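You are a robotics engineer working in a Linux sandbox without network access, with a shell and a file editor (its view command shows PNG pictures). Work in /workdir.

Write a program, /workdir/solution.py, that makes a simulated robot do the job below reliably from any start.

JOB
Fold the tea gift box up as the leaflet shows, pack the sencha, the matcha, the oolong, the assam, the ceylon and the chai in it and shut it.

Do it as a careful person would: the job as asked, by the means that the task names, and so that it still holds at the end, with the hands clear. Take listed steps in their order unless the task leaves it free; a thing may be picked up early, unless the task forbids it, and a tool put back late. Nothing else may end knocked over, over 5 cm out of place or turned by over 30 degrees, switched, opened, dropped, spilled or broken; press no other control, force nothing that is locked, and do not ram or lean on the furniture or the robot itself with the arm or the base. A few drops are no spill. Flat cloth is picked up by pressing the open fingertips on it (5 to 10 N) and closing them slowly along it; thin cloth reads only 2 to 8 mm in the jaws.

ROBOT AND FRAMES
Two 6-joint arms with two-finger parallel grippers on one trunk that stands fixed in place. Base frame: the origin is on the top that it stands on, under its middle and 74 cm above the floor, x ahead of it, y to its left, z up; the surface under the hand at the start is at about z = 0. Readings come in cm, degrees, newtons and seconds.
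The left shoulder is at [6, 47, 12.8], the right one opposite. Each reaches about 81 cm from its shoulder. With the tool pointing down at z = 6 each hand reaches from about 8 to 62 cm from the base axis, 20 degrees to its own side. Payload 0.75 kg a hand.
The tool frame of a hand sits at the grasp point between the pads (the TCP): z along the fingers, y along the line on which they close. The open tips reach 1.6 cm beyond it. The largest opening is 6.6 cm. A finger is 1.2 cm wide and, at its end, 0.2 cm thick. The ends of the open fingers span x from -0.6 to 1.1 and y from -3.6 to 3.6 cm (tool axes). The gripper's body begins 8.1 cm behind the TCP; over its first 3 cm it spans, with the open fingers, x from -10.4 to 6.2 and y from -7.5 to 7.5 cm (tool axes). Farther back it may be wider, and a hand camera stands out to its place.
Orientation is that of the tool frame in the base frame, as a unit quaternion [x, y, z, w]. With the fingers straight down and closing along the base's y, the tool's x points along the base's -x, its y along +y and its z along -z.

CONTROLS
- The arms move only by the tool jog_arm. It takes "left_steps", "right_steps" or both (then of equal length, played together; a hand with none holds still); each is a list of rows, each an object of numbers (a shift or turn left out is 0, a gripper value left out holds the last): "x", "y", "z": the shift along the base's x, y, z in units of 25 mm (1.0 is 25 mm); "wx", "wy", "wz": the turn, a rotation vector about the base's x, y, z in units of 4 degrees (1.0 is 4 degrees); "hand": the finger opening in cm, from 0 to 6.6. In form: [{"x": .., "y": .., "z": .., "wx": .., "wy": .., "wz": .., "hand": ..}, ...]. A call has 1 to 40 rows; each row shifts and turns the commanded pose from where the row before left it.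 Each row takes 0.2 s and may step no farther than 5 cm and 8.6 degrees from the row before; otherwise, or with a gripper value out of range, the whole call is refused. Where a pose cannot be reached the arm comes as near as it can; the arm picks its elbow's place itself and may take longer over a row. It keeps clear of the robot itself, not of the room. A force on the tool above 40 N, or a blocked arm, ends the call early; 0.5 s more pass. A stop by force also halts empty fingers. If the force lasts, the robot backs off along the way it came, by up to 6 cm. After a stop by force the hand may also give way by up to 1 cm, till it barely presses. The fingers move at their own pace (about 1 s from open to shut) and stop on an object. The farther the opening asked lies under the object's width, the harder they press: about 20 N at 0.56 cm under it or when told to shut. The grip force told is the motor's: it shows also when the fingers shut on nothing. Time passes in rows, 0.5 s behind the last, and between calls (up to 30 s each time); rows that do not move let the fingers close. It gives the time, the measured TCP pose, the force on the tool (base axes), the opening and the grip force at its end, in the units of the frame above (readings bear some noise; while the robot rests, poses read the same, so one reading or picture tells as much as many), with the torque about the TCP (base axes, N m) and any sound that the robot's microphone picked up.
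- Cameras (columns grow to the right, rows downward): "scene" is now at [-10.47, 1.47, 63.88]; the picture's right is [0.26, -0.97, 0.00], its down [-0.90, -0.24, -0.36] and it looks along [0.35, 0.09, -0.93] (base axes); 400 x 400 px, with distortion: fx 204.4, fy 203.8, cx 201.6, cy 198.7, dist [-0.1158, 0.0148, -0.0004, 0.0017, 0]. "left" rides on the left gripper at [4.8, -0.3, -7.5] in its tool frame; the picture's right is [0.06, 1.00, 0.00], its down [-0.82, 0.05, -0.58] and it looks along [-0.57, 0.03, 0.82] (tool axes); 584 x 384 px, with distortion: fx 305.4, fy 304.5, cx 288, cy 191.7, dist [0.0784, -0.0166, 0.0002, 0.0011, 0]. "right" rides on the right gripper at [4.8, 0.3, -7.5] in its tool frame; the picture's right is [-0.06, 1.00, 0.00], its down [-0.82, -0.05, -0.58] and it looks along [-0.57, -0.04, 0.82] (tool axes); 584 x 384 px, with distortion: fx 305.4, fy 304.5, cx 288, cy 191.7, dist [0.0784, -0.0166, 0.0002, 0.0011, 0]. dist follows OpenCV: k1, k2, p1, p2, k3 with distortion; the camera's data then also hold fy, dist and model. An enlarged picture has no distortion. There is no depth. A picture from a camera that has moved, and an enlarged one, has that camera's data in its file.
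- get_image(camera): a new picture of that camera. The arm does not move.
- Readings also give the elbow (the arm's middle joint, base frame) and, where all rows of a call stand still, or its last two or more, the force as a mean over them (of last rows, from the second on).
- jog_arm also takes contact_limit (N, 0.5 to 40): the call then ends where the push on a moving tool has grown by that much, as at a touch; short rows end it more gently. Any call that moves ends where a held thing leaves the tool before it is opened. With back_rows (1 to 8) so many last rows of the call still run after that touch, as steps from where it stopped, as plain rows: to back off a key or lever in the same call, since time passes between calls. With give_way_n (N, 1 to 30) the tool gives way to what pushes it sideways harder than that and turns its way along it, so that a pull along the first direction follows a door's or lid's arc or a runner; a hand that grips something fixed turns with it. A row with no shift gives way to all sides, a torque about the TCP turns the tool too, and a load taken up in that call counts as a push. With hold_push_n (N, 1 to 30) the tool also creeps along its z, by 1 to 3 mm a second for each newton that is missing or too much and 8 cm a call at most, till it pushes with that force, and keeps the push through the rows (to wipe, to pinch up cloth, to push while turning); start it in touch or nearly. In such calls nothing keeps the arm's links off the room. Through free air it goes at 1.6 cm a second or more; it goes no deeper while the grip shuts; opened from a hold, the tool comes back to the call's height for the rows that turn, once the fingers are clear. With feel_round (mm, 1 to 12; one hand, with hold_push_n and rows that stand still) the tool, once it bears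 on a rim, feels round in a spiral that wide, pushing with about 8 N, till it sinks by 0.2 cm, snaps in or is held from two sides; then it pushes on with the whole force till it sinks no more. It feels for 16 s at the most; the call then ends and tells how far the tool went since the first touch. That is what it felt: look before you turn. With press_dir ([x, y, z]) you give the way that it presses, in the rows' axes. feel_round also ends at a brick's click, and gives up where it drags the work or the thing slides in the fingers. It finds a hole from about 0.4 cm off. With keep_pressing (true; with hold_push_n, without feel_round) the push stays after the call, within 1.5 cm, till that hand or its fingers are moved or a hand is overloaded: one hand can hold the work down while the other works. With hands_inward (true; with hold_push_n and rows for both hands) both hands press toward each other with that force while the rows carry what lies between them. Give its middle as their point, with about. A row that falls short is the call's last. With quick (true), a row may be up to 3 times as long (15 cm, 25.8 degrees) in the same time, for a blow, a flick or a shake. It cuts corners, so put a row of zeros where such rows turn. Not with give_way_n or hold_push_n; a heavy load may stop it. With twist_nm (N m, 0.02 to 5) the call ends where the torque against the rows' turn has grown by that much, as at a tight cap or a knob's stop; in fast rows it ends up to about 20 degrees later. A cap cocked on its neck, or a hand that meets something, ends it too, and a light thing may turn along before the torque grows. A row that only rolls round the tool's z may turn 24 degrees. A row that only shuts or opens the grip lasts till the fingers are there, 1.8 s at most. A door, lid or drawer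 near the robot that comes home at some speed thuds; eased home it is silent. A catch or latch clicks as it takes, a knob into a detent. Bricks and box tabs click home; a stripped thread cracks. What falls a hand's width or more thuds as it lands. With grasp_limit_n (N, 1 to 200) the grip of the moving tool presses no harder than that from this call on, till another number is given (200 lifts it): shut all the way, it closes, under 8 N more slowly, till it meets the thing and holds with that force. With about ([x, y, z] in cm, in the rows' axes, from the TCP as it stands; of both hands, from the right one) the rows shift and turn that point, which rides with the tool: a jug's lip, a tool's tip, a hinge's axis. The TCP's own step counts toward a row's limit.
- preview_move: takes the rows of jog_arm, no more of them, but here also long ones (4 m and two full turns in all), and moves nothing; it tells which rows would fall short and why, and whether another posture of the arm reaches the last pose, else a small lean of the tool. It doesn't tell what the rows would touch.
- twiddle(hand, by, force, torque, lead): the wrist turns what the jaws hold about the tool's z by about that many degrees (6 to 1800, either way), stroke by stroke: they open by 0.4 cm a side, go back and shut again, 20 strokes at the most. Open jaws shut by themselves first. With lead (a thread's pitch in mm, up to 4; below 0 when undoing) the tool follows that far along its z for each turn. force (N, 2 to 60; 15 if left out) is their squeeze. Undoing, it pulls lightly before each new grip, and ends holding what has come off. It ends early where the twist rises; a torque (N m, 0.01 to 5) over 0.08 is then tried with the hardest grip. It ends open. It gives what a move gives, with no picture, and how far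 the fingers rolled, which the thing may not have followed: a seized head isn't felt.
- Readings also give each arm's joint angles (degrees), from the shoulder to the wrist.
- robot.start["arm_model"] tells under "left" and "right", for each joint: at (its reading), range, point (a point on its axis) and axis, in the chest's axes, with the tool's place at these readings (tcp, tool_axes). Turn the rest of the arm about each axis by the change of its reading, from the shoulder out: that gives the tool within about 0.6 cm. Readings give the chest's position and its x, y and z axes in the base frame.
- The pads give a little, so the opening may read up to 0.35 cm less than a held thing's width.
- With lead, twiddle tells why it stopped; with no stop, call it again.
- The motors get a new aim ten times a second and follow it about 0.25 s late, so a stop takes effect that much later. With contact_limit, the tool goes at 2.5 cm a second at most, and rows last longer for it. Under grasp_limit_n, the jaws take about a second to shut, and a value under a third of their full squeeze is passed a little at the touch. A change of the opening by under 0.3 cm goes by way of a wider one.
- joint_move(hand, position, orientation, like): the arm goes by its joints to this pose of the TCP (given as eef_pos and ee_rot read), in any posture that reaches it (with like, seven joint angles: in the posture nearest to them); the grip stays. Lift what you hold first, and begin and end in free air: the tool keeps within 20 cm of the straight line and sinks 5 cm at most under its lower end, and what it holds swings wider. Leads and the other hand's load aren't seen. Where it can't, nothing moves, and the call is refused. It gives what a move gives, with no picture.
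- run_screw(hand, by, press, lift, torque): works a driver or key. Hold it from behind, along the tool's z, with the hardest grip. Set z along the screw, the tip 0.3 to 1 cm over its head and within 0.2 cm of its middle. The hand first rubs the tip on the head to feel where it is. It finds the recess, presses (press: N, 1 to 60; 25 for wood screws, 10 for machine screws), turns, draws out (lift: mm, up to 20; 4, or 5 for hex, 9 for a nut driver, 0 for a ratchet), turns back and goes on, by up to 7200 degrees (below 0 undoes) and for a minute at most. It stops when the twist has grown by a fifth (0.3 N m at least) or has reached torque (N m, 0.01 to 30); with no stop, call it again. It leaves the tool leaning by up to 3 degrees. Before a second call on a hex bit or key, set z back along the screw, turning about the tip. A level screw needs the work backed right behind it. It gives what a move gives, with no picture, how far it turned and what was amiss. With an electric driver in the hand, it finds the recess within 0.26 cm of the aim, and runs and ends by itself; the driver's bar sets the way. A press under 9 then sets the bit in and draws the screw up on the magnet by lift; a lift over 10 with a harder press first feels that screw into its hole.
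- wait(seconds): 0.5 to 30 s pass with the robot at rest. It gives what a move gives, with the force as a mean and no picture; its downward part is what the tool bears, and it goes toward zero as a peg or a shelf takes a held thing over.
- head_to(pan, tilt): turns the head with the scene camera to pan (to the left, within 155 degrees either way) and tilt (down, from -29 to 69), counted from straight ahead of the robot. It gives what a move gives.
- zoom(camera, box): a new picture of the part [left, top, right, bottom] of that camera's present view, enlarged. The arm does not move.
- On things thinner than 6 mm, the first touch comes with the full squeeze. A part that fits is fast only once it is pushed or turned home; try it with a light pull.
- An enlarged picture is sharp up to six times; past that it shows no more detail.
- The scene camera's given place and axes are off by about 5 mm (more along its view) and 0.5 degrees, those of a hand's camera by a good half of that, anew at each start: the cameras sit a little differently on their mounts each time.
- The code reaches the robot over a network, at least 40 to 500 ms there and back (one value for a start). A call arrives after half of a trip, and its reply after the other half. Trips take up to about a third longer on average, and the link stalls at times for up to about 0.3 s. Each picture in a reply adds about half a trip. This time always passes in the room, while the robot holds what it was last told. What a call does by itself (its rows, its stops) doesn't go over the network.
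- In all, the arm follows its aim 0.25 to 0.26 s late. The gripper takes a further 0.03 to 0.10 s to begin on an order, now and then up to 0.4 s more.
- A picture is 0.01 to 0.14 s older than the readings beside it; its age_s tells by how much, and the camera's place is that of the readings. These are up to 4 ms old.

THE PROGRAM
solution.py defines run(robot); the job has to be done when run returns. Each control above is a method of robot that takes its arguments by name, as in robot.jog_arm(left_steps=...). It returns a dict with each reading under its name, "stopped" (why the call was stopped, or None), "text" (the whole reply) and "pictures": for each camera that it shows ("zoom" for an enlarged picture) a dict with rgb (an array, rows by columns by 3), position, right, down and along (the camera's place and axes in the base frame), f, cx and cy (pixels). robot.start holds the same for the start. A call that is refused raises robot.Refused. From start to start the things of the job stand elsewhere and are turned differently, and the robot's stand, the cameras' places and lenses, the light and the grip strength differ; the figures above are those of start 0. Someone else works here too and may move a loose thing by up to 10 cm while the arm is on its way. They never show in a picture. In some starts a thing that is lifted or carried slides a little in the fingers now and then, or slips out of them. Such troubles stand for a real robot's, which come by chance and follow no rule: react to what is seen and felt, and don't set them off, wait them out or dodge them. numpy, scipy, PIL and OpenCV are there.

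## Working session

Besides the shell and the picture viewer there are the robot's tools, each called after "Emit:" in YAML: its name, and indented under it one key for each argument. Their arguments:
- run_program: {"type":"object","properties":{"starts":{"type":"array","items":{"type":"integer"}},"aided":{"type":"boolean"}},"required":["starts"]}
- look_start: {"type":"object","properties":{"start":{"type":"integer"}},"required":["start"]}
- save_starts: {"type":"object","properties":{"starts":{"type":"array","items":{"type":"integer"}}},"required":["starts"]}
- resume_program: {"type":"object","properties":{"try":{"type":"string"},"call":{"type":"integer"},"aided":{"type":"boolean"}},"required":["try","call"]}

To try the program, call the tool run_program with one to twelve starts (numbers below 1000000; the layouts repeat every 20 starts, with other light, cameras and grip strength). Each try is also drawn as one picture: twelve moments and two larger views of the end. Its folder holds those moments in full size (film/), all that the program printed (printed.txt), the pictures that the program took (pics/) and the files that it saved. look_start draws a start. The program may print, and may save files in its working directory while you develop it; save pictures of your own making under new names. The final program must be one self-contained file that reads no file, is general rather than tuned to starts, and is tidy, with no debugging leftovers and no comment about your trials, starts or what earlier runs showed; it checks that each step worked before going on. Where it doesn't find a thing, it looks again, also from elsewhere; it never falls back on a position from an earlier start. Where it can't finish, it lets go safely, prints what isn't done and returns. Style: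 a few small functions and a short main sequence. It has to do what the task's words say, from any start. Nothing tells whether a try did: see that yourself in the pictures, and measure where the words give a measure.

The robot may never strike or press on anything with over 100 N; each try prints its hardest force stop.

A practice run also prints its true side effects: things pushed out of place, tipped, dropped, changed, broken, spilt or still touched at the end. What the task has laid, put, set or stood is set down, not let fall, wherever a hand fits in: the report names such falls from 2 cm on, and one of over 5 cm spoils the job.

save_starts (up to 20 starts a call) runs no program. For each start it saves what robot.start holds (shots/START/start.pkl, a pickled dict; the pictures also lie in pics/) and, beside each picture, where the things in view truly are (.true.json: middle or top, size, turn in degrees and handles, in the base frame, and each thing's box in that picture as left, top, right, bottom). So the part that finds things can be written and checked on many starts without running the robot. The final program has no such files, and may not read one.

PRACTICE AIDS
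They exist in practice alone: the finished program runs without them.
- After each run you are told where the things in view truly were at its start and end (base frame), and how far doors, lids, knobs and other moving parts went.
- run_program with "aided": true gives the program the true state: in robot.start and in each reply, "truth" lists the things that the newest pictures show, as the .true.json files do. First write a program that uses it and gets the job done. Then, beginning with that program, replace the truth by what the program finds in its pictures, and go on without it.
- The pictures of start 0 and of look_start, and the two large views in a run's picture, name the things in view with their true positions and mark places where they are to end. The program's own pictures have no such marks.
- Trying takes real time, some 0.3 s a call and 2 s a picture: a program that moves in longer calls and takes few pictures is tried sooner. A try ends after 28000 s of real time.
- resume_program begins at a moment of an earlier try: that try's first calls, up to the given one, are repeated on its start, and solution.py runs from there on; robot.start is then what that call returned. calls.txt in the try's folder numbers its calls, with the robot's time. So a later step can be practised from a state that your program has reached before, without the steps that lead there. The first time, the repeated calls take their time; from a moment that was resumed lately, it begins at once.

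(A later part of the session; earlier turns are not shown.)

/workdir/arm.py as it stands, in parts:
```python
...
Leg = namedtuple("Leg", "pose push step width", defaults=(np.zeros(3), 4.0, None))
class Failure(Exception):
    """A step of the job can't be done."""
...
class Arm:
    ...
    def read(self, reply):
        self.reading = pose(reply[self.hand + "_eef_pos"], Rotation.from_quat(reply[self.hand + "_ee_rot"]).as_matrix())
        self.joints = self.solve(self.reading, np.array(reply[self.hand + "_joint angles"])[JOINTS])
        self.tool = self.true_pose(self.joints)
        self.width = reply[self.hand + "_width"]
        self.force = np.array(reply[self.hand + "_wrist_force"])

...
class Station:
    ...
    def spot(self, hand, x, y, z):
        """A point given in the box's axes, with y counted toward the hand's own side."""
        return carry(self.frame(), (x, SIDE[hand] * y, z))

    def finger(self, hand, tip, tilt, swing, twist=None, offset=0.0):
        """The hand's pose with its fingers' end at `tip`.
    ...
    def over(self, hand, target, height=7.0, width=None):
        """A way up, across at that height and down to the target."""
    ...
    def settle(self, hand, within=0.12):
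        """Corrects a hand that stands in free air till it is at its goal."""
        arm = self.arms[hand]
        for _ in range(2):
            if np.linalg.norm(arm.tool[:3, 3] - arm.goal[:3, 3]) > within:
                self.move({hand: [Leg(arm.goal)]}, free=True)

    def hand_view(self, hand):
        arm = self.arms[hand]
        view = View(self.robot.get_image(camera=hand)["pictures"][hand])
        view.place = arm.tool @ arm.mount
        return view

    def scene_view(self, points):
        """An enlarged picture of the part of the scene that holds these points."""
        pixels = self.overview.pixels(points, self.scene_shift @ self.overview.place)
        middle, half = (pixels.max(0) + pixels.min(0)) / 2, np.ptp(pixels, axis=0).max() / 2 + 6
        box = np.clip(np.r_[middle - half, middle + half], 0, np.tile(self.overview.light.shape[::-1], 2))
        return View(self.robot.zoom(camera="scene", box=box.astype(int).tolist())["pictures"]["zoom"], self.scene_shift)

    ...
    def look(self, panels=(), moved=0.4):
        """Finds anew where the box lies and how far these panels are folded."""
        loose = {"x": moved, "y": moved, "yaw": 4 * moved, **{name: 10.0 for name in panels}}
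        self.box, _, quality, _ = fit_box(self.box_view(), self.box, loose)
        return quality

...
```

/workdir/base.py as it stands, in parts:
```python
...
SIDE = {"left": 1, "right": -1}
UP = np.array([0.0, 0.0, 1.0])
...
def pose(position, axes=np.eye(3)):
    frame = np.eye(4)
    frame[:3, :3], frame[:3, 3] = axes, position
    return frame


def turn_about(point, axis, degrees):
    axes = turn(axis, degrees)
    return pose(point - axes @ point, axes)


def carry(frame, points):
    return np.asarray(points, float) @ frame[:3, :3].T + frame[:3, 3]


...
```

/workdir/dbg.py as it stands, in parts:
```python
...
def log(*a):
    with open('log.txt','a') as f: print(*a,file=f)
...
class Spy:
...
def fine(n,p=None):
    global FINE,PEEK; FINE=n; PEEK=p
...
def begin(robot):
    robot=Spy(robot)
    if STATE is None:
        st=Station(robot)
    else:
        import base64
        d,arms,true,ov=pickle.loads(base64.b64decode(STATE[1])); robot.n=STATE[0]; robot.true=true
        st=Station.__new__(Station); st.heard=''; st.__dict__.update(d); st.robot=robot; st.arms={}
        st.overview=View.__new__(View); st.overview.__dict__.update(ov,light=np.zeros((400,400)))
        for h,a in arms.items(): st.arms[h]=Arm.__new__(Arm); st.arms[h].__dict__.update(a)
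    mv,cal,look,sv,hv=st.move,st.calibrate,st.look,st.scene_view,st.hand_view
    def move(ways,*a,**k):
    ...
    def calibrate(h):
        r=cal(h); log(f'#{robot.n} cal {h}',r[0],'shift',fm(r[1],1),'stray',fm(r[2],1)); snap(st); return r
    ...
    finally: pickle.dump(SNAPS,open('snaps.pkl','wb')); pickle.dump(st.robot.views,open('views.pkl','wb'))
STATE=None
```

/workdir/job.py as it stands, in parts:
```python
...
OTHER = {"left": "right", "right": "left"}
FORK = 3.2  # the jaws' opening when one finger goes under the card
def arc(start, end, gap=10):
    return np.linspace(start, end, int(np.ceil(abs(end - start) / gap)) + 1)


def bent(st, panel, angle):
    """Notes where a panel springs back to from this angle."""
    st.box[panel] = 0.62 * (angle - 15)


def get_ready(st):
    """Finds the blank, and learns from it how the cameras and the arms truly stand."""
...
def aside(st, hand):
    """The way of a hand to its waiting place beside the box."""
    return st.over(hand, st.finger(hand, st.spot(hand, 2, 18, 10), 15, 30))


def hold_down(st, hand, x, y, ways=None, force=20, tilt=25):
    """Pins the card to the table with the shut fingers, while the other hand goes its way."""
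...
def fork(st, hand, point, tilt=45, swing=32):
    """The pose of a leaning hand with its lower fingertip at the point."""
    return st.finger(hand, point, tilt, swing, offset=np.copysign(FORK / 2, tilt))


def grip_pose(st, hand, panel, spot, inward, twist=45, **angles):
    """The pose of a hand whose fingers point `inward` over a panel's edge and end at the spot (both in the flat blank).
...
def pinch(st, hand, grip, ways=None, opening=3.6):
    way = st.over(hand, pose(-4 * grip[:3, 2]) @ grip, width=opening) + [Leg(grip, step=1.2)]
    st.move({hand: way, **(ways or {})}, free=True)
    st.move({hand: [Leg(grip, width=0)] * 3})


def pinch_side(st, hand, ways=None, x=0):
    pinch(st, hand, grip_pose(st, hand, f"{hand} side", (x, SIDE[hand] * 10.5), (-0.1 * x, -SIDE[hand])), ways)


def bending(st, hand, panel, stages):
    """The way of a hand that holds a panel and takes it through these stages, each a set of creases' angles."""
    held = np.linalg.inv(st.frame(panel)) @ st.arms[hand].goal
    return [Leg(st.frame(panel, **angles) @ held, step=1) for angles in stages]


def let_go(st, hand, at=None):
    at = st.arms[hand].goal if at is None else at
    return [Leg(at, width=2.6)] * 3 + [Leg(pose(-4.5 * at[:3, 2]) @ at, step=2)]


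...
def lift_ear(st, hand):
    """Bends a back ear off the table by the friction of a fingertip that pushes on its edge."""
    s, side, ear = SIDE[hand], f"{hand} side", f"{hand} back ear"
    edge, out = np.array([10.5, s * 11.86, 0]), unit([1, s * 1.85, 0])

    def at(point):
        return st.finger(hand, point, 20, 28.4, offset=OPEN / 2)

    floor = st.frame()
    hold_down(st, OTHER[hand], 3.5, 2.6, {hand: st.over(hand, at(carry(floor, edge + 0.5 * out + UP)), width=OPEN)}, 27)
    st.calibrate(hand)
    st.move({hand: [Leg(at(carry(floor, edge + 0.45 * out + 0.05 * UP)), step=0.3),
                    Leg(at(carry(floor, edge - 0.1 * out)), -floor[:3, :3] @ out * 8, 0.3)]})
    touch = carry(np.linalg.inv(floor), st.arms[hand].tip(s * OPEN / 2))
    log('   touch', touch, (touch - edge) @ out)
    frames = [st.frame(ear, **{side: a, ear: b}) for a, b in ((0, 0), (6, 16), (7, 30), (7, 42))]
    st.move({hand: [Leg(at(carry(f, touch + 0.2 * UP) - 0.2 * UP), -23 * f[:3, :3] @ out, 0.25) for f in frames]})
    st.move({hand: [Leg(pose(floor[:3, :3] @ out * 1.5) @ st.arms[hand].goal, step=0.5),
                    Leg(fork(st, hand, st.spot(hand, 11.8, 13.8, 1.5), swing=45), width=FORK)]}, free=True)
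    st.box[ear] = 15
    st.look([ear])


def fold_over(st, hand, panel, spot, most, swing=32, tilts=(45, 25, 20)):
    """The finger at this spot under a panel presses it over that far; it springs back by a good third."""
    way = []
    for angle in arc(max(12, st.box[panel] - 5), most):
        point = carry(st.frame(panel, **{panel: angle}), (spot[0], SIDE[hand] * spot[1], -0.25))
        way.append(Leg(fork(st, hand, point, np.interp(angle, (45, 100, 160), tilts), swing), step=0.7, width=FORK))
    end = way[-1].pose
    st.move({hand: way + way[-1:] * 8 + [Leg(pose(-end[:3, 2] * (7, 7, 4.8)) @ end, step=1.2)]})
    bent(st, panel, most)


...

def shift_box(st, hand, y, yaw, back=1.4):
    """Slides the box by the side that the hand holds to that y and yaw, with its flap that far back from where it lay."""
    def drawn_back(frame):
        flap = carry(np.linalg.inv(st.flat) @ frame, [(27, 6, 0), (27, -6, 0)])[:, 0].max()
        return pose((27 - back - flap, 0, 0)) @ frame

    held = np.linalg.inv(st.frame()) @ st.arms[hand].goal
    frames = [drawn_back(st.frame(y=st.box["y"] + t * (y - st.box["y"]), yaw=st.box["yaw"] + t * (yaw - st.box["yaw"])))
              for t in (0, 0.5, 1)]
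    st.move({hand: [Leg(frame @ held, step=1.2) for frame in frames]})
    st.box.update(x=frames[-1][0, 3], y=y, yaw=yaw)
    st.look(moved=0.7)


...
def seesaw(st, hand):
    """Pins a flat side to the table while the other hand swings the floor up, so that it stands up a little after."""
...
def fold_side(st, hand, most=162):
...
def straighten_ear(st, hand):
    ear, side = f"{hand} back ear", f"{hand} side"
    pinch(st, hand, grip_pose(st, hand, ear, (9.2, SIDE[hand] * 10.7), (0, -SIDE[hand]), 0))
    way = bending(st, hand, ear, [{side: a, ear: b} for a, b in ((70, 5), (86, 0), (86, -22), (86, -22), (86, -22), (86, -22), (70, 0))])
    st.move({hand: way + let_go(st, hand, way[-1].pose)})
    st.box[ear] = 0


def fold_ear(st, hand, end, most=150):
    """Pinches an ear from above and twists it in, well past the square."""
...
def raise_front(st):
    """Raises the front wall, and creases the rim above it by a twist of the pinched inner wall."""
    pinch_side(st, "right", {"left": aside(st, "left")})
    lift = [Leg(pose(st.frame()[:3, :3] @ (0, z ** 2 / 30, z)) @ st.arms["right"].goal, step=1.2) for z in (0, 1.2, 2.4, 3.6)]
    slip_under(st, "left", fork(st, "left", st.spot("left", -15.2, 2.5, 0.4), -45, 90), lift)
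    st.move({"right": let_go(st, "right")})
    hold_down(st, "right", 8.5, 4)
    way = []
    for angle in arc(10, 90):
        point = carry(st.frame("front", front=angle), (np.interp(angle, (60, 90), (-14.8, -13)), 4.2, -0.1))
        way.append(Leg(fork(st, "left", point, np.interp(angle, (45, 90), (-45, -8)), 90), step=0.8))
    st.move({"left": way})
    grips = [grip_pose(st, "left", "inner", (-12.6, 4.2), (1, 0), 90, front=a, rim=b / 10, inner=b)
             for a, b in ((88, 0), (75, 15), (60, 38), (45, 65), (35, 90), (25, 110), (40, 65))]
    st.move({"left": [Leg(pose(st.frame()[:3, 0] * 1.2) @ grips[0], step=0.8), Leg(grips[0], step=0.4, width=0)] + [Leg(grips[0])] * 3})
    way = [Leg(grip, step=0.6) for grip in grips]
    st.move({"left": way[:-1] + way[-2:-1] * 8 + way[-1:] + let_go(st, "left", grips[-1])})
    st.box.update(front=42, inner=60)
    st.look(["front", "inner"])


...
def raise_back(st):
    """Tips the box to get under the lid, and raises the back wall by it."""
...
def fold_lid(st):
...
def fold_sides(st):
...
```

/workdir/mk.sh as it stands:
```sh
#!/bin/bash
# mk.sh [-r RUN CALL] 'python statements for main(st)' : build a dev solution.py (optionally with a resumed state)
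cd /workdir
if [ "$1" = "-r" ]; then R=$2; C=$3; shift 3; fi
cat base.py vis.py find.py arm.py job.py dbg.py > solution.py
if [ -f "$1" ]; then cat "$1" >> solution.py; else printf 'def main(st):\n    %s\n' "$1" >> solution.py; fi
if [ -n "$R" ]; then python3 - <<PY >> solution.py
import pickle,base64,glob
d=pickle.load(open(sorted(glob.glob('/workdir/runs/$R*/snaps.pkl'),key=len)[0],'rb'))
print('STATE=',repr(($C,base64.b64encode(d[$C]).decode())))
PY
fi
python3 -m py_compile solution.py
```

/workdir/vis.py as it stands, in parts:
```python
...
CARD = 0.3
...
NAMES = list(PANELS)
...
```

```bash
cd /workdir; cat vis.py find.py; sed -n '/^def raise_front/,/^def pinch_front/p' runs/046_start4/solution.py | head -80
```

```text
# ---------------------------------------------------------------- the box

CARD = 0.3


def mirrored(half):
    """The whole outline of a panel from its left half."""
    return half + [(x, -y) for x, y in half[::-1]]


def box_panels():
    """name: (parent, point on the crease, its axis, outline in the flat blank).

    Box axes: x toward the lid, y to the left. The outline's closing edge is the crease."""
    fore, aft = (0, 1, 0), (0, -1, 0)
    panels = {
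        "floor": (None, (0, 0), fore, mirrored([(-6.65, 8.15), (6.65, 8.15)])),
        "front": ("floor", (-6.65, 0), fore, mirrored([(-6.65, 8.15), (-11.15, 8.15)])),
        "rim": ("front", (-11.15, 0), fore, mirrored([(-11.15, 7.75), (-11.8, 7.75)])),
        "inner": ("rim", (-11.8, 0), fore, mirrored(
            [(-11.8, 7.75), (-15.95, 7.45), (-15.95, 6.15), (-16.25, 5.95), (-16.25, 2.8), (-15.95, 2.6)])),
        "back": ("floor", (6.65, 0), aft, mirrored([(6.65, 8.07), (11.15, 8.07)])),
        "lid": ("back", (11.15, 0), aft, mirrored([(11.15, 7.7), (23.4, 7.7)])),
        "flap": ("lid", (23.4, 0), aft, mirrored([(23.4, 7.1), (27.0, 6.0)])),
    }
    pairs = {
        "side": ("floor", (0, 8.15), None, [(-6.3, 8.15), (-6.3, 12.5), (6.3, 12.5), (6.3, 8.15)]),
        "front ear": ("side", (-6.3, 0), fore,
                      [(-6.3, 8.35), (-12.05, 8.35), (-12.05, 11.3), (-10.1, 12.35), (-6.3, 12.35)]),
        "back ear": ("side", (6.3, 0), aft, [(6.3, 8.35), (11.45, 8.35), (11.45, 11.35), (9.6, 12.35), (6.3, 12.35)]),
        "wing": ("lid", (0, 7.7), None, [(11.65, 7.7), (11.9, 8.45), (12.4, 9.2), (13.3, 10.0), (14.45, 10.7),
                                         (15.75, 11.3), (21.25, 11.3), (22.6, 7.7)]),
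    }
    for hand, s in SIDE.items():
        for name, (parent, (x, y), axis, outline) in pairs.items():
            parent = f"{hand} side" if parent == "side" else parent
            panels[f"{hand} {name}"] = (parent, (x, s * y), axis or (s, 0, 0), [(u, s * v) for u, v in outline])
    return panels


PANELS = box_panels()
NAMES = list(PANELS)
SLOTS = [[(-6.13, s * 2.6), (-6.13, s * 6.2), (-5.68, s * 6.2), (-5.68, s * 2.6)] for s in (1, -1)]


def panel_frames(state):
    """Where each panel is: 4x4 maps from the flat blank to the table."""
    frames = {}
    for name, (parent, point, axis, _) in PANELS.items():
        if parent is None:
            frames[name] = pose([state["x"], state["y"], 0], turn(UP, state["yaw"]))
        else:
            frames[name] = frames[parent] @ turn_about([*point, CARD / 2], axis, state[name])
    return frames


def inside(outline, xy):
    """Which of the points lie in the polygon."""
    a = np.array(outline, float)
    b = np.roll(a, -1, 0)
    x, y = xy[:, :1], xy[:, 1:2]
    cross = a[:, 0] + (y - a[:, 1]) * (b[:, 0] - a[:, 0]) / (b[:, 1] - a[:, 1] + 1e-12)
    return (((a[:, 1] > y) != (b[:, 1] > y)) & (x < cross)).sum(1) % 2 == 1


def cut_edges(gap=0.35):
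    """Points along the cut edges of the blank: their panel, place and outward direction."""
    found = []
    rings = [(name, PANELS[name][3]) for name in NAMES] + [("floor", slot) for slot in SLOTS]
    for name, ring in rings:
        for a, b in zip(np.array(ring), np.roll(ring, -1, 0)):
            count = max(1, int(np.linalg.norm(b - a) / gap))
            found += [(NAMES.index(name), a + (b - a) * (k + 0.5) / count, s * unit([b[1] - a[1], a[0] - b[0]]))
                      for k in range(count) for s in (1, -1)]
    panel, point, out = map(np.array, zip(*found))

    def on_card(xy):
        return np.any([inside(PANELS[n][3], xy) for n in NAMES], 0) & ~np.any([inside(s, xy) for s in SLOTS], 0)

    keep = on_card(point - 0.05 * out) & ~on_card(point + 0.05 * out)
    return panel[keep], point[keep], out[keep]


EDGE_PANEL, EDGE_POINT, EDGE_OUT = cut_edges()

# ---------------------------------------------------------------- seeing


class View:
    """A picture with its camera; `place` maps the camera's axes to the table."""

    def __init__(self, picture, shift=np.eye(4)):
        self.rgb = picture["rgb"]
        axes = Rotation.from_matrix(np.column_stack([picture[k] for k in ("right", "down", "along")])).as_matrix()
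        self.place = shift @ pose(picture["position"], axes)
        self.lens = np.array([[picture["f"], 0, picture["cx"]], [0, picture.get("fy", picture["f"]), picture["cy"]],
                              [0, 0, 1]], float)
        self.dist = np.array(picture.get("dist", np.zeros(5)), float)
        grey = cv2.GaussianBlur(self.rgb.astype(np.float32) @ np.float32([0.2, 0.35, 0.45]), (0, 0), 0.7)
        self.light = grey / np.percentile(grey, 95)
        dark = cv2.morphologyEx((self.light < 0.2).astype(np.uint8), cv2.MORPH_OPEN, np.ones((9, 9), np.uint8))
        self.clear = cv2.erode(1 - dark, np.ones((7, 7), np.uint8), borderValue=0).astype(np.float32)

    def pixels(self, points, place=None):
        p = carry(np.linalg.inv(self.place if place is None else place), points)
        xy = np.clip(p[..., :2] / np.maximum(p[..., 2:], 0.1), -1.6, 1.6)
        x, y, r2 = xy[..., 0], xy[..., 1], (xy ** 2).sum(-1)
        k1, k2, p1, p2, k3 = self.dist
        scale = 1 + r2 * (k1 + r2 * (k2 + r2 * k3))
        bent = np.stack([x * scale + 2 * p1 * x * y + p2 * (r2 + 2 * x * x),
                         y * scale + p1 * (r2 + 2 * y * y) + 2 * p2 * x * y], -1)
        return bent * np.diag(self.lens)[:2] + self.lens[:2, 2]

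    def on_plane(self, pixels, height):
        xy = cv2.undistortPoints(np.array(pixels, float).reshape(-1, 1, 2), self.lens, self.dist)[:, 0]
        rays = np.column_stack([xy, np.ones(len(xy))]) @ self.place[:3, :3].T
        return self.place[:3, 3] + rays * (height - self.place[2, 3]) / rays[:, 2:]


def sample(image, pixels):
    return map_coordinates(image, [pixels[..., 1], pixels[..., 0]], order=1, cval=0.0)


def visible_edges(state, eye):
    """The cut edges that the box doesn't hide from the eye: their numbers, and which face shows."""
    frames = panel_frames(state)
    stack = np.array([frames[n] for n in NAMES])
    eyes = np.array([carry(np.linalg.inv(f), eye) for f in stack])
    level = np.where(eyes[EDGE_PANEL, 2] > CARD / 2, CARD, 0.0)
    flat = np.column_stack([EDGE_POINT, level])
    points = np.einsum("nij,nj->ni", stack[EDGE_PANEL, :3, :3], flat) + stack[EDGE_PANEL, :3, 3]
    seen = np.abs(eyes[EDGE_PANEL, 2] - level) > 0.08 * np.linalg.norm(points - eye, axis=1)
    seen &= (EDGE_PANEL != NAMES.index("flap")) | (EDGE_POINT[:, 0] < 25.5) | (points[:, 2] > 2)  # under the leaflet
    for k, name in enumerate(NAMES):
        local = carry(np.linalg.inv(stack[k]), points)
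        for face in (0, CARD):
            share = (face - local[:, 2]) / (eyes[k, 2] - local[:, 2] + 1e-9)
            hit = local + share[:, None] * (eyes[k] - local)
            seen &= ~((share > 0.004) & (share < 1) & (EDGE_PANEL != k) & inside(PANELS[name][3], hit))
    return np.flatnonzero(seen), level[seen]


def edge_pixels(view, state, place, which, level):
    """Where these edge points show in the view, and the outward direction there."""
    frames = panel_frames(state)
    stack = np.array([frames[n] for n in NAMES])[EDGE_PANEL[which]]
    along = EDGE_OUT[which] @ [[0, 1], [-1, 0]]
    flat = np.stack([np.column_stack([EDGE_POINT[which] + 0.1 * d, level]) for d in (0, along, EDGE_OUT[which])])
    at, on, out = view.pixels(np.einsum("nij,knj->kni", stack[:, :3, :3], flat) + stack[:, :3, 3], place)
    normal = (on - at) @ [[0, 1], [-1, 0]]
    normal /= np.linalg.norm(normal, axis=1, keepdims=True) + 1e-9
    return at, normal * np.sign(((out - at) * normal).sum(1, keepdims=True))


def edge_strength(view, at, normal, reach):
    """How sharply the picture turns darker outward, pixel by pixel along each normal."""
    steps = np.arange(-reach - 1, reach + 2)
    path = at[:, None] + steps[None, :, None] * normal[:, None]
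    light, clear = sample(view.light, path), sample(view.clear, path)
    drop = (light[:, :-2] - light[:, 2:]) / (light[:, :-2] + light[:, 2:] + 0.25)
    return drop * (clear[:, 1:-1] > 0.99), clear[:, reach + 1] > 0.99


def fit_box(view, state, loose, spread=None, pivot=None):
    """Lays the box's cut edges on the picture.

    `loose` tells how far each named value of the state may be off, `spread` (6x6) how far the camera may be
    shifted and turned (cm, degrees) about `pivot`. Gives the state, the camera's correction, the share of the
    edges that were found, and the values' covariance."""
    keys = list(loose)
    pivot = view.place[:3, 3] if pivot is None else pivot
    root = block_diag(np.linalg.cholesky(np.eye(6) * 1e-8 if spread is None else spread), *loose.values())

    def unpack(z):
        v = root @ z
        return {**state, **{k: state[k] + d for k, d in zip(keys, v[6:])}}, nudge(v[:6], pivot)

    def linearised(z):
        now, shift = unpack(z)
        edges = visible_edges(now, (shift @ view.place)[:3, 3])
        at, normal = edge_pixels(view, now, shift @ view.place, *edges)
        half = np.array(view.light.shape[::-1]) / 2
        near = (np.abs(at - half) < half + 60).all(1)
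        slopes = []
        for step in np.eye(len(z)) * 0.01:
            now, shift = unpack(z + step)
            slopes.append(((edge_pixels(view, now, shift @ view.place, *edges)[0] - at) * normal).sum(1) / 0.01)
        return at[near], normal[near], np.array(slopes).T[near]

    def search(z, scale):
        at, normal, slopes = linearised(z)
        reach = int(np.clip(2.5 * scale * np.percentile(np.linalg.norm(slopes, axis=1), 80), 4, 60))
        drop = np.clip(edge_strength(view, at, normal, reach)[0], 0, 0.12)
        drop = gaussian_filter1d(maximum_filter1d(drop, 1 + 2 * (reach // 12), axis=1), 0.7 + reach / 20, axis=1)
        tries = np.random.default_rng(0).normal(size=(4000, len(z))) * scale
        offsets = np.clip(np.rint(tries @ slopes.T).astype(int), -reach, reach) + reach
        score = drop[np.arange(len(at)), offsets].sum(1) - 0.05 * ((z + tries) ** 2).sum(1)
        return z + tries[np.argsort(-score)[:4]]

    def polish(z):
        for reach in (12, 8, 5, 3, 3):
            at, normal, slopes = linearised(z)
            drop, clear = edge_strength(view, at, normal, reach)
            steps = np.arange(-reach, reach + 1)
            best = np.clip((np.minimum(drop, 0.1 + 0.2 * drop) * (1 - 0.4 * np.abs(steps) / reach)).argmax(1), 1, 2 * reach - 1)
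            a, b, c = (drop[np.arange(len(at)), best + k] for k in (-1, 0, 1))
            off = steps[best] + np.clip((a - c) / (2 * (a - 2 * b + c) - 1e-9), -1, 1)
            move = np.zeros(len(z))
            for _ in range(6):
                weight = (b > 0.025) / (1 + ((off - slopes @ move) / max(0.8, reach / 4)) ** 2) ** 2 / 4
                info = slopes.T @ (slopes * weight[:, None]) + np.eye(len(z))
                move = np.linalg.solve(info, slopes.T @ (weight * off) - z)
            z = z + move
        found = (b > 0.025) & (np.abs(off - slopes @ move) < 1.2)
        return found.sum() - 0.3 * (clear & ~found).sum() - z @ z / 2, z, found.sum(), clear.sum(), info

    zero = np.zeros(len(root))
    starts = [zero] + [search(z, 0.3)[0] for z in search(zero, 1.0)]
    _, z, found, shown, info = max(map(polish, starts), key=lambda result: result[0])
    return (*unpack(z), (int(found), int(shown)), root @ np.linalg.inv(info) @ root.T)


def find_blank(view):
    """Roughly where the flat blank lies: its outline is slid and turned over a plan of the table."""
    cell, span = 0.5, 60
    grid = np.stack(np.meshgrid(np.arange(-30, 80, cell), np.arange(-60, 60, cell), [CARD], indexing="ij"), -1)[:, :, 0]
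    plan = sample(np.clip(view.light, 0.4, 1.1), view.pixels(grid)).astype(np.float32)
    rises = np.gradient(cv2.GaussianBlur(plan, (0, 0), 1.2))
    best = []
    for yaw in range(-45, 46, 3):
        axes = turn(UP, yaw)[:2, :2]
        rows, columns = (np.rint(EDGE_POINT @ axes.T / cell).astype(int) + span).T
        score = 0
        for rise, out in zip(rises, (EDGE_OUT @ axes.T).T):
            outline = np.zeros((2 * span + 1, 2 * span + 1), np.float32)
            np.add.at(outline, (rows, columns), -out)
            score = score + cv2.filter2D(np.clip(rise, -0.04, 0.04), -1, outline, borderType=cv2.BORDER_CONSTANT)
        best.append((score.max(), yaw, *grid[np.unravel_index(score.argmax(), score.shape)][:2]))
    _, yaw, x, y = max(best)
    return {"x": x, "y": y, "yaw": yaw}

def raise_front(st):
    """Raises the front wall, and creases the rim above it by a twist of the pinched inner wall."""
    pinch_side(st, "right", {"left": aside(st, "left")})
    lift = [Leg(pose(st.frame()[:3, :3] @ (0, z ** 2 / 30, z)) @ st.arms["right"].goal, step=1.2) for z in (0, 1.2, 2.4, 3.6)]
    slip_under(st, "left", fork(st, "left", st.spot("left", -15.2, 2.5, 0.4), -45, 90), lift)
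    hold_down(st, "right", 3, 3)
    way = []
    for angle in arc(10, 90):
        point = carry(st.frame("front", front=angle), (np.interp(angle, (60, 90), (-14.8, -13)), 4.2, -0.1))
        way.append(Leg(fork(st, "left", point, np.interp(angle, (45, 90), (-45, -8)), 90), step=0.8))
    st.move({"left": way})
    grips = [grip_pose(st, "left", "rim", (-11.1, 4.2), (1, 0), 90, front=a, rim=b) for a, b in ((88, 0), (75, 15), (60, 35), (45, 55), (30, 80))]
    st.move({"left": [Leg(pose(st.frame()[:3, 0] * 1.2) @ grips[0], step=0.8), Leg(grips[0], step=0.4, width=0)] + [Leg(grips[0])] * 3})
    way = [Leg(grip, step=0.6) for grip in grips]
    st.move({"left": way + way[-1:] * 8 + way[-2:-1] + let_go(st, "left", grips[-2])})
    st.box.update(front=40, rim=45)
    st.look(["front", "rim"])


def roll_front(st):
    """One finger rolls the inner wall over the ears while the other backs the front wall; then they pinch."""
    def between_tips(outer, inner):
        (x, z), (dx, dz) = outer, np.subtract(inner, outer)
        width = np.hypot(dx, dz)
        return st.finger("left", st.spot("left", x, 4.2, z), -np.degrees(np.arctan2(dz, dx)), 90, offset=-width / 2), width

    def on_inner(front, roll, reach):
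        frame = st.frame("inner", front=front, rim=min(roll, 90), inner=max(roll - 90, 0))
        return carry(np.linalg.inv(st.frame()) @ frame, (-11.8 - reach, 0, -0.1))[[0, 2]]

    way = []
    for front, roll in ((st.box["front"] - 10, st.box["rim"] - 20), (st.box["front"], st.box["rim"]), (65, 50), (85, 55)):
        inner = on_inner(front, roll, 3.0)
        at, width = between_tips(inner - (3.1, 2.5), inner)
        way.append(Leg(at, step=0.8, width=width))
    st.move({"left": st.over("left", way[0].pose, 9, way[0].width)})
    for roll, height, reach in ((75, 3.9, 3), (90, 3.6, 3), (105, 3.3, 3), (120, 3, 3.1), (135, 2.5, 3.2),
                                (150, 1.9, 3.4), (165, 1.2, 3.7), (180, 0.9, 3.8)):
        at, width = between_tips((-6.8, height), on_inner(90, roll, reach))
        way.append(Leg(at, -UP * 4 * np.sin(np.radians(roll)), 0.4, width - 0.4 * roll / 180))
    st.move({"left": way[1:] + [Leg(at, width=0)] * 6})
    st.move({"left": let_go(st, "left")})
    st.box.update(front=90, rim=90, inner=90)
    st.look(["front", "inner"])


def fold_sides(st):
    lift_ear(st, "left")
    wedge_side(st, "left")
    fold_side(st, "left")
    pinch_side(st, "left", {"right": aside(st, "right")})
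    shift_box(st, "left", 15.5, -15, 1.7)
    seesaw(st, "right")
    shift_box(st, "left", 15.5, -15)
    st.move({"left": let_go(st, "left")})
    hold_down(st, "left", 2, 2.6)
    fold_side(st, "right")
def draw(view,state,shift=np.eye(4),col=(255,0,0),im=None,k=1):
    if im is None: im=cv2.resize((255*(view.rgb/255.)**.7).astype(np.uint8),None,fx=k,fy=k,interpolation=cv2.INTER_CUBIC)
    place=shift@view.place
    at,n=edge_pixels(view,state,place,*visible_edges(state,place[:3,3]))
    for p in at: cv2.circle(im,tuple(np.rint((p+.5)*k-.5).astype(int)),1 if k>1 else 0,col,-1)
    return im
def true_state(truth,state=None):
    s=dict(state or {n:0. for n in NAMES[1:]})
    M={'front wall':'front','wall top':'rim','inner wall':'inner','back wall':'back','lid flap':'flap','left lid wing':'left wing','right lid wing':'right wing'}
    for t in truth or []:
        if t['name']=='tea gift box': s.update(x=t['centre'][0],y=t['centre'][1],yaw=t['yaw']+90)
        elif 'now' in t: n=t['name'][13:]; s[M.get(n,n)]=t['now']
    return s
import pickle
np.set_printoptions(precision=2,suppress=True,linewidth=200)
def fm(v,n=2): return ','.join(f'{x:.{n}f}' for x in v)
def log(*a):
    with open('log.txt','a') as f: print(*a,file=f)
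SHORT={'left side':'LS','right side':'RS','left front ear':'LFE','right front ear':'RFE','left back ear':'LBE','right back ear':'RBE','left wing':'LW','right wing':'RW'}
def brief(s,old=None): return ' '.join(f'{SHORT.get(k,k)}={v:.1f}' if k in('x','y') else f'{SHORT.get(k,k)}={v:.0f}' for k,v in s.items() if abs(v-(old or {}).get(k,0))>(.12 if k in('x','y') else 1.4 if k!='yaw' else .6))
class Spy:
    """wraps robot: counts calls, keeps truth"""
    def __init__(s,robot): s.robot=robot; s.start=robot.start; s.n=0; s.Refused=robot.Refused; s.true=true_state(robot.start.get('truth')); s.last=robot.start; s.seen={}; s.told={}; s.views=[]; s.things={}
```

```bash
cd /workdir; python3 - <<'E'
import re
s=open('job.py').read()
a=s.index('    grips = [grip_pose(st, "left", "inner"'); b=s.index('def pinch_front')
s=s[:a]+'''    grips = [grip_pose(st, "left", "rim", (-11.1, 4.2), (1, 0), 90, front=a, rim=b)
             for a, b in ((88, 0), (75, 15), (60, 35), (45, 55), (30, 80), (45, 50))]
    st.move({"left": [Leg(pose(st.frame()[:3, 0] * 1.2) @ grips[0], step=0.8), Leg(grips[0], step=0.4, width=0)] + [Leg(grips[0])] * 3})
    way = [Leg(grip, step=0.6) for grip in grips]
    st.move({"left": way[:-1] + way[-2:-1] * 8 + way[-1:] + let_go(st, "left", grips[-1])})
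    st.box.update(front=42, rim=43)
    st.look(["front", "rim"])


def roll_front(st):
    """One finger rolls the inner wall over the ears while the other backs the front wall, till the tabs click home."""
    def astride(front, roll, height=None):
        rim = np.interp(roll, (0, 100, 150, 180), (0, 100, 100, 90))
        frame = np.linalg.inv(st.frame()) @ st.frame("inner", front=front, rim=rim, inner=roll - rim)
        inner = carry(frame, (-14.8 - np.interp(roll, (105, 165), (0, 0.3)), 0, -0.1))
        outer = inner - (3.1, 0, 2.5) if height is None else np.array([-6.8, 0, height])
        (x, _, z), (dx, _, dz) = outer, inner - outer
        tip, width = st.spot("left", x, 4.5, z), np.hypot(dx, dz)
        lean = turn_about(tip, st.frame()[:3, 0], np.interp(roll, (80, 165), (0, -20)))
        at = lean @ st.finger("left", tip, -np.degrees(np.arctan2(dz, dx)), 90, offset=-width / 2)
        return Leg(at, -UP * 4 * np.sin(np.radians(roll)), 0.5, width - 0.4 * roll / 180 * (height is not None))

    st.heard = ""
    pinch_side(st, "right", {"left": aside(st, "left")}, 3.5)
    st.move({"right": bending(st, "right", "right side", [{"right side": 90}])})
    st.box["right side"] = 90
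    st.look(["front", "rim"])
    front, roll = st.box["front"], st.box["rim"] + st.box["inner"]
    start = astride(front - 10, roll - 20)
    way = [astride(front, roll), astride(65, 55), astride(85, 60)]
    way += [astride(90, *stage) for stage in ((75, 3.9), (90, 3.7), (105, 3.4), (120, 3.1), (135, 2.6), (150, 2.1), (168, 1.6))]
    shut = astride(90, 180, 1.5).pose
    st.move({"left": st.over("left", start.pose, 9, start.width) + way + [Leg(shut, step=0.2, width=0)] + [Leg(shut)] * 5})
    st.move({"right": let_go(st, "right")})
    if "click" not in st.heard:
        press = st.finger("right", st.spot("right", -6.1, 4.5, 4.7), 35, 38)
        st.move({"right": [Leg(pose(1.2 * UP) @ press, width=0)]}, free=True)
        st.settle("right")
        st.move({"right": [Leg(press, -18 * UP, 0.5)]})
        st.move({"left": [Leg(shut, width=1.3)] * 4 + [Leg(shut, width=0)] * 4})
        st.move({"right": [Leg(pose(2 * UP) @ press)]})
    if "click" not in st.heard:
        raise Failure("the tabs didn't click home")
    st.move({"left": let_go(st, "left"), "right": aside(st, "right")})
    st.box.update({name: 90 for name in NAMES if name in ("front", "rim", "inner") or name.endswith(("side", "front ear"))})
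    st.look(["front", "inner"])


'''+s[b:]
open('job.py','w').write(s)
E
cat > e2.py <<'E'
def main(st):
    if 'FAKE' in globals():
        get_ready(st); st.box.update(x=13.7,y=16.1,yaw=-15,front=44,inner=49); st.box.update({'left side':82,'right side':78,'left back ear':-30,'right back ear':-11})
    st.look(["front","inner"])
    grips = [grip_pose(st, "left", "rim", (-11.1, 4.2), (1, 0), 90, front=a, rim=b, inner=0) for a, b in ((48, 42), (40, 60), (30, 80), (45, 50))]
    pinch(st,"left",grips[0],opening=2.6)
    way = [Leg(grip, step=0.6) for grip in grips]
    st.move({"left": way[:-1] + way[-2:-1] * 8 + way[-1:] + let_go(st, "left", grips[-1])})
    st.box.update(front=42, rim=43, inner=3)
    st.look(["front", "rim"])
    fine(3)
    try: roll_front(st)
    except Failure:
        st.hand_view('left'); st.hand_view('right'); st.look([]); raise
    fine(0)
    fold_ear(st, "right", "back"); fold_ear(st, "left", "back")
    raise_back(st); fold_lid(st); fine(3); shut(st)
E
./mk.sh e2.py; python3 fake.py 15; ./mk.sh -r 047_start15 97 e2.py
```

```text
start 15
time 265 []
```

Emit:
resume_program:
  try: "runs/047_start15"
  call: 97
  aided: true

```text
start 15: the program ran to its end; ended at 277 s after 24 calls; force stops 0; side effects: tea box front is still touched; tea box inner is still touched; picture: runs/052_start15/film.png
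truly, at the start (base frame, cm): tea gift box middle [16.7, 6.9, 0.2], turned -81.0 degrees; sencha middle [6.7, 29.8, 1.0], turned -87.0 degrees; tea gift box inside top [16.9, 7.0, 0.3], turned -81.0 degrees; matcha middle [3.1, -14.5, 1.0], turned -75.0 degrees; oolong middle [12.9, 30.8, 1.0], turned -99.0 degrees; assam middle [14.2, -16.1, 1.0], turned -87.0 degrees; ceylon middle [23.2, 27.3, 1.0], turned -66.0 degrees; chai middle [23.3, -11.9, 1.0], turned -90.0 degrees; tea gift box left lid wing middle [32.6, 19.0, 0.2], turned to 0.0 degrees (shut 90.0, open 0.0); orange t-shirt middle [41.0, 52.3, 2.2], its own corners (two of the hem, then the upper outer ends) [[38.7, 57.3, 0.3], [41.6, 51.9, 0.2], [34.8, 49.1, 0.1], [52.5, 56.7, 0.2]], the middle of its top edge [44.5, 47.8, 0.2], 22% lying open; tea gift box left back ear middle [23.8, 18.6, 0.2], turned to 0.0 degrees (shut 90.0, open 0.0); box leaflet middle [52.5, 12.7, 13.4], turned -81.0 degrees; tea gift box lid middle [33.9, 9.7, 0.2], turned to 0.0 degrees (shut 90.0, open 0.0); tea gift box lid flap middle [41.7, 11.0, 0.2], turned to -0.1 degrees (shut 90.0, open 0.0); tea gift box left side middle [15.1, 17.2, 0.2], turned to -0.0 degrees (shut 90.0, open 0.0); tea gift box back wall middle [25.6, 8.4, 0.2], turned to 0.0 degrees (shut 90.0, open 0.0)
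truly, at the end (base frame, cm): tea gift box middle [14.0, 16.1, 0.2], turned -106.0 degrees; sencha middle [7.2, 30.5, 1.0], turned -88.0 degrees; matcha middle [3.1, -14.5, 1.0], turned -75.0 degrees; oolong middle [12.9, 30.8, 1.0], turned -99.0 degrees; assam middle [14.2, -16.1, 1.0], turned -87.0 degrees; ceylon middle [23.2, 27.3, 1.0], turned -66.0 degrees; tea gift box left front ear middle [9.3, 22.9, 2.5], turned to 90.0 degrees (shut 90.0, open 0.0); tea gift box wall top middle [7.9, 17.7, 4.8], turned to 68.8 degrees (shut 90.0, open 0.0); tea gift box inner wall middle [8.2, 17.7, 2.7], turned to 111.2 degrees (shut 90.0, open 0.0); tea gift box front wall middle [7.6, 17.8, 2.4], turned to 90.5 degrees (shut 90.0, open 0.0); tea gift box right front ear middle [6.4, 12.6, 2.5], turned to 90.0 degrees (shut 90.0, open 0.0); tea gift box left side middle [16.2, 24.0, 2.4], turned to 88.3 degrees (shut 90.0, open 0.0); tea gift box right side middle [11.8, 8.1, 2.4], turned to 88.4 degrees (shut 90.0, open 0.0); tea gift box left back ear middle [24.7, 22.9, 2.4], turned to -30.0 degrees (shut 90.0, open 0.0); tea gift box right back ear middle [20.1, 5.3, 2.4], turned to -10.7 degrees (shut 90.0, open 0.0); tea gift box back wall middle [22.6, 13.7, 0.2], turned to 0.0 degrees (shut 90.0, open 0.0)
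truly, parts that move: tea gift box left lid wing turns from 90 (shut) to 0 (open) degrees: 0 at the start, 0 to 0 on the way, 0 at the end; tea gift box left back ear turns from 90 (shut) to 0 (open) degrees: 0 at the start, -30 to 0 on the way, -30 at the end; tea gift box lid turns from 90 (shut) to 0 (open) degrees: 0 at the start, 0 to 0.3 on the way, 0 at the end; tea gift box lid flap turns from 90 (shut) to 0 (open) degrees: -0.1 at the start, -0.1 to -0.1 on the way, -0.1 at the end; tea gift box left side turns from 90 (shut) to 0 (open) degrees: -0 at the start, -0 to 88.3 on the way, 88.3 at the end; tea gift box back wall turns from 90 (shut) to 0 (open) degrees: 0 at the start, -0.5 to 0 on the way, 0 at the end; tea gift box right back ear turns from 90 (shut) to 0 (open) degrees: -10.8 at the start, -10.8 to -10.7 on the way, -10.7 at the end; tea gift box inner wall turns from 90 (shut) to 0 (open) degrees: 49.1 at the start, 48.9 to 122 on the way, 111.2 at the end
```

```bash
cd /workdir; cat runs/052*/log.txt
```

```text
#98 look (175, 256) x=13.8 y=16.4 yaw=-15 RBE=-11 inner=49 LFE=80 front=43 RS=79 LS=84 | off y=-0.2 RS=-3 | unseen 
#99 234s  l -9.7,4.4,3.5 e -0.1,0.2,0.1 F 0,-0,3 w2.6 | RFE=77
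#100 236s  l -10.0,4.4,3.4 e -0.4,0.2,-0.1 F -3,3,8 w0.4 | rim=6
#101 241s  l -9.2,4.1,8.0 e 0.2,-0.1,0.2 F -0,-0,-4 w2.6 | inner=53 rim=7 front=39
#102 look (171, 258)  | off y=-0.2 inner=-50 rim=42 | unseen 
#103 246s  r 3.6,-8.7,2.4 e 0.1,-0.1,-0.0 F 0,1,3 w3.6 | l 2.1,18.0,10.0 e 0.1,-0.0,0.0 F -4,1,-2 w2.6 | x=13.6 y=16.0 LBE=-30
#104 247s . r 3.6,-8.7,2.3 e 0.1,-0.1,-0.2 F 1,1,5 w0.2 | y=16.2
#105 248s  r 3.7,-8.2,2.6 e 0.2,-0.1,0.1 F -1,-10,0 w0.2 | x=13.8 RS=89 RFE=85
#106 look (254, 361)  | off RFE=-7 | unseen rim=8
#107 254s . l -13.7,4.5,4.5 e -0.1,-0.0,0.0 F -1,-0,2 w4.0 | 
#108 258s . l -6.2,4.3,5.7 e -0.4,-0.2,0.0 F -1,-3,1 w4.0 | inner=65 rim=10 LFE=86 front=76 LS=81
#109 260s . l -5.0,4.3,4.0 e -0.1,-0.2,0.3 F 2,-7,3 w3.6 | x=14.0 LFE=89 inner=97 rim=15 front=87
#110 262s . l -5.2,4.2,2.8 e 0.3,-0.2,0.8 F -2,6,24 w2.6 | LFE=91 rim=26 inner=116 front=90 LS=85
#111 264s . l -6.1,4.1,2.1 e 0.2,-0.4,0.7 F -1,2,9 w0.9 | rim=57 inner=122 LS=88 RFE=90
#112 267s . r 5.4,-8.0,6.1 e 0.5,-0.1,-0.7 F 0,1,-4 w2.6 | 
#113 269s  r -5.9,-4.6,5.1 e 0.2,-0.1,-0.8 F -1,11,-2 | 
#114 270s  r -6.1,-4.7,5.2 e -0.0,-0.2,-0.7 F -1,0,-4 | rim=59
#115 271s  r -6.2,-4.8,5.4 e -0.1,-0.3,-0.5 F -1,1,-5 | y=16.0 inner=121
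#116 272s  r -6.2,-4.7,5.0 e -0.1,-0.2,0.3 F 1,-4,24 | 
#117 275s . l -6.1,4.1,2.0 e 0.2,-0.4,0.5 F -1,1,8 w0.9 | yaw=-16 rim=69 inner=111
#118 276s  r -6.2,-4.4,7.0 e -0.1,0.1,0.3 F -1,3,-3 | 
#121 look (123, 269)  | off y=-0.2 LFE=-10 rim=-60 inner=-58 front=-52 RFE=-5 LS=-5 | unseen 
FAILURE the tabs didn't click home
```

```bash
cd /workdir; python3 - <<'E'
s=open('job.py').read()
a=s.index('def fold_over'); b=s.index('def shift_box')
s=s[:a]+'''def fold_over(st, hand, panel, spot, most, swing=32, tilts=(45, 25, 20), first=None):
    """The finger at this spot under a panel presses it over that far; it springs back by a good third.

    With `first` (an x and a swing) the finger starts elsewhere, and slides to the spot once the panel is up."""
    way = []
    for angle in arc(max(12, st.box[panel] - 5), most):
        x, swing_now = (np.interp(angle, (50, 85), ends) for ends in zip(first or (spot[0], swing), (spot[0], swing)))
        point = carry(st.frame(panel, **{panel: angle}), (x, SIDE[hand] * spot[1], -0.25))
        way.append(Leg(fork(st, hand, point, np.interp(angle, (45, 100, 160), tilts), swing_now), step=0.7, width=FORK))
    end = way[-1].pose
    st.move({hand: way + way[-1:] * 8 + [Leg(pose(-end[:3, 2] * (7, 7, 4.8)) @ end, step=1.2)]})
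    bent(st, panel, most)


def wedge_side(st, hand):
    """Slides a fingertip under the raised ear to the side's corner, and bends the side up from there."""
    st.calibrate(hand)
    path = ((10.9, 12.9, 0.1), (9.4, 11.6, 0.05), (5.8, 11.5, 0.1))
    st.move({hand: [Leg(fork(st, hand, st.spot(hand, *point), swing=45), step=0.5) for point in path]})
    fold_over(st, hand, f"{hand} side", (1.5, 11.45), 95, first=(5.3, 45))
    st.look([f"{hand} side", f"{hand} back ear"])


'''+s[b:]
a=s.index('def fold_sides')
s=s[:a]+'''def fold_sides(st):
    lift_ear(st, "left")
    wedge_side(st, "left")
    straighten_ear(st, "left")
    fold_side(st, "left")
    pinch_side(st, "left", {"right": aside(st, "right")})
    shift_box(st, "left", 15.5, -15, 1.7)
    seesaw(st, "right")
    shift_box(st, "left", 15.5, -15)
    st.move({"left": let_go(st, "left")})
    hold_down(st, "left", 2, 2.6)
    fold_side(st, "right")


# ---------------------------------------------------------------- packing

TIN_WIDTH, TIN_HEIGHT = 3.8, 1.9
PLACES = {"sencha": (-1.95, 4.3), "matcha": (-1.95, -4.3), "oolong": (2.35, 4.3),
          "assam": (2.35, -4.3), "ceylon": (2.35, 0), "chai": (-1.95, 0)}


def over_tin(st, hand, foot, twist=45):
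    """The pose of the upright hand at a tin that stands on that point."""
    return st.finger(hand, foot + 0.65 * UP, 0, 0, twist)


def pack(st, name):
    foot = find_tin(st, name)
    hand = "left" if foot[1] > 5 else "right"
    arm, grip = st.arms[hand], over_tin(st, hand, foot)
    st.move({hand: st.over(hand, pose(3 * UP) @ grip, 8, 5.6), OTHER[hand]: aside(st, OTHER[hand])}, free=True)
    st.hand_view(hand)
    st.move({hand: [Leg(grip, step=1.2)]}, free=True)
    st.move({hand: [Leg(grip, width=0)] * 3})
    place = over_tin(st, hand, carry(st.frame(), (*PLACES[name], CARD)))
    st.move({hand: [Leg(pose(5.4 * UP) @ grip, step=2), Leg(pose(5.2 * UP) @ place, step=3)]}, free=True)
    st.hand_view(hand)
    st.move({hand: [Leg(pose(0.6 * UP) @ place, step=1.2), Leg(place, -3 * UP, 0.3)]})
    st.move({hand: [Leg(place, width=TIN_WIDTH + 0.5)] * 3 + [Leg(pose(6 * UP) @ place, step=1.5)]})
'''
s=s.replace("    log('   touch', touch, (touch - edge) @ out)\n","")
open('job.py','w').write(s)
d=open('dbg.py').read()
d=d.replace("    if STATE is None:\n","    if STATE is None or robot.start['time_s']<5:\n")
d=d.replace("STATE=None\n","""def find_tin(st,name):
    st.scene_view(np.array([[0,-25,0],[30,-25,0],[0,35,0],[30,35,0]]))
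    c=np.array(fake.tins[name] if 'FAKE' in globals() else st.robot.things[name]['centre'],float); c[2]=0
    if hasattr(st,'offset'): c[:2]+=st.offset['x'],st.offset['y']
    return c
STATE=None
""")
open('dbg.py','w').write(d)
E
cat > e2.py <<'E'
def main(st):
    scratch = st.robot.n == 0
    if scratch:
        get_ready(st); fold_sides(st); fold_ear(st,"right","front"); fold_ear(st,"left","front"); raise_front(st)
    else:
        way = []
        for angle in arc(10, 90):
            point = carry(st.frame("front", front=angle), (np.interp(angle, (60, 90), (-14.8, -13)), 4.2, -0.1))
            way.append(Leg(fork(st, "left", point, np.interp(angle, (45, 90), (-45, -8)), 90), step=0.8))
        st.move({"left": way})
        grips = [grip_pose(st, "left", "rim", (-11.1, 4.2), (1, 0), 90, front=a, rim=b)
                 for a, b in ((88, 0), (75, 15), (60, 35), (45, 55), (30, 80), (45, 50))]
        st.move({"left": [Leg(pose(st.frame()[:3, 0] * 1.2) @ grips[0], step=0.8), Leg(grips[0], step=0.4, width=0)] + [Leg(grips[0])] * 3})
        way = [Leg(grip, step=0.6) for grip in grips]
        st.move({"left": way[:-1] + way[-2:-1] * 8 + way[-1:] + let_go(st, "left", grips[-1])})
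        st.box.update(front=42, rim=43)
        st.look(["front", "rim"])
    fine(3)
    try: roll_front(st)
    except Failure:
        st.hand_view('left'); st.hand_view('right'); st.look([]); raise
    fine(0)
    if scratch and 'FAKE' not in globals(): return
    fold_ear(st, "right", "back"); fold_ear(st, "left", "back")
    raise_back(st); fold_lid(st)
    for name in PLACES: pack(st, name)
    fine(3); shut(st)
E
./mk.sh e2.py; python3 fake.py 15 4 1 7; grep -n "^#9[0-7]" runs/047_start15/log.txt
```

```text
start 15
  straighten_ear:750<fold_sides:921 left jump -24.4;
  fold_over:689<fold_side:742 hands 2.0;
  pinch:622<fold_ear:762 right pole 2.6;
  pinch:623<fold_ear:762 right pole 3.3;
  fold_ear:764 right pole 3.3;
  pack:951 left sencha -1.2;
  pack:951 right matcha -1.2;
  pack:953 right pole 3.2;
  pack:951 left oolong -1.2;
  pack:951 right assam -1.3;
  pack:951 left ceylon -1.2;
  pack:951 right chai -1.3;
  pack:953 right jump -25.5; right limit 0.4;
  pack:955 right limit 0.0;
  pack:956 right limit 0.2;
  pinch:622<pinch_front:831 right limit 0.1;
time 544 []
start 4
  fold_over:689<fold_side:742 hands 2.0;
  pack:951 left sencha -1.2;
  pack:951 right matcha -1.2;
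  pack:953 right pole 3.1;
  pack:951 left oolong -1.2;
  pack:951 right assam -1.3;
  pack:951 left ceylon -1.2;
  pack:951 right chai -1.3;
  pack:953 right jump -26.1; right limit 0.4;
  pack:955 right limit 0.0;
  pack:956 right limit 0.2;
  pinch:622<pinch_front:831 right limit 0.1; right jump -22.1;
time 543 []
start 1
  fold_over:689<fold_side:742 hands 2.0;
  pinch:622<fold_ear:762 right pole 3.0;
  pack:951 left sencha -1.2;
  pack:951 right matcha -1.2;
  pack:951 left oolong -1.2;
  pack:951 right assam -1.3;
  pack:951 left ceylon -1.2;
  pack:951 right chai -1.3;
  pack:953 right jump -26.2; right limit 0.4;
  pack:955 right limit 0.0;
  pack:956 right limit 0.2;
  pinch:622<pinch_front:831 right limit 0.1; right jump -22.3;
time 543 []
start 7
  straighten_ear:750<fold_sides:921 left jump -22.7;
  fold_over:689<fold_side:742 hands 2.0;
  pinch:622<fold_ear:762 right pole 2.6;
  pinch:623<fold_ear:762 right pole 3.3;
  fold_ear:764 right pole 3.3;
  slide_box:718<fold_lid:896 left leaflet 1.5;
  fold_lid:898 left leaflet 1.5;
  pack:951 left sencha -1.2;
  pack:951 right matcha -1.2;
  pack:951 left oolong -1.2;
  pack:951 right assam -1.3;
  pack:951 left ceylon -1.2;
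  pack:951 right chai -1.3;
  pack:953 right jump -25.5; right limit 0.4;
  pack:955 right limit 0.0;
  pack:956 right limit 0.2;
  pinch:622<pinch_front:831 right limit 0.1; right jump -22.1;
time 545 []
88:#90 207s  l -14.1,2.7,1.3 e -0.1,0.2,-0.2 F -2,-2,1 w3.2 | 
89:#91 210s  r 0.2,-9.8,7.6 e 0.2,-0.0,-0.4 F -0,1,-3 w2.0 | RS=72 front=2 back=1
90:#92 213s  r 9.1,-4.1,0.5 e 0.6,-0.1,0.2 F 1,-2,15 | y=16.3
91:#93 214s  r 9.1,-4.1,0.5 e 0.6,-0.1,0.2 F -0,-2,20 | 
92:#94 220s  l -5.6,3.9,6.8 e -0.3,-0.3,0.0 F -4,5,0 w3.2 | x=13.7 inner=4 rim=5 LFE=88 front=83
93:#95 222s  l -7.2,4.1,6.2 e -0.3,-0.1,0.1 F 1,-6,0 w0.2 | yaw=-15 rim=4
94:#96 230s  l -8.5,4.4,8.5 e 0.1,0.2,0.0 F 1,-1,-4 w2.0 | inner=49 LFE=81 rim=1 front=44
95:#97 look (172, 255) front=43 | off y=-0.2 inner=4 front=-2 | unseen 
```

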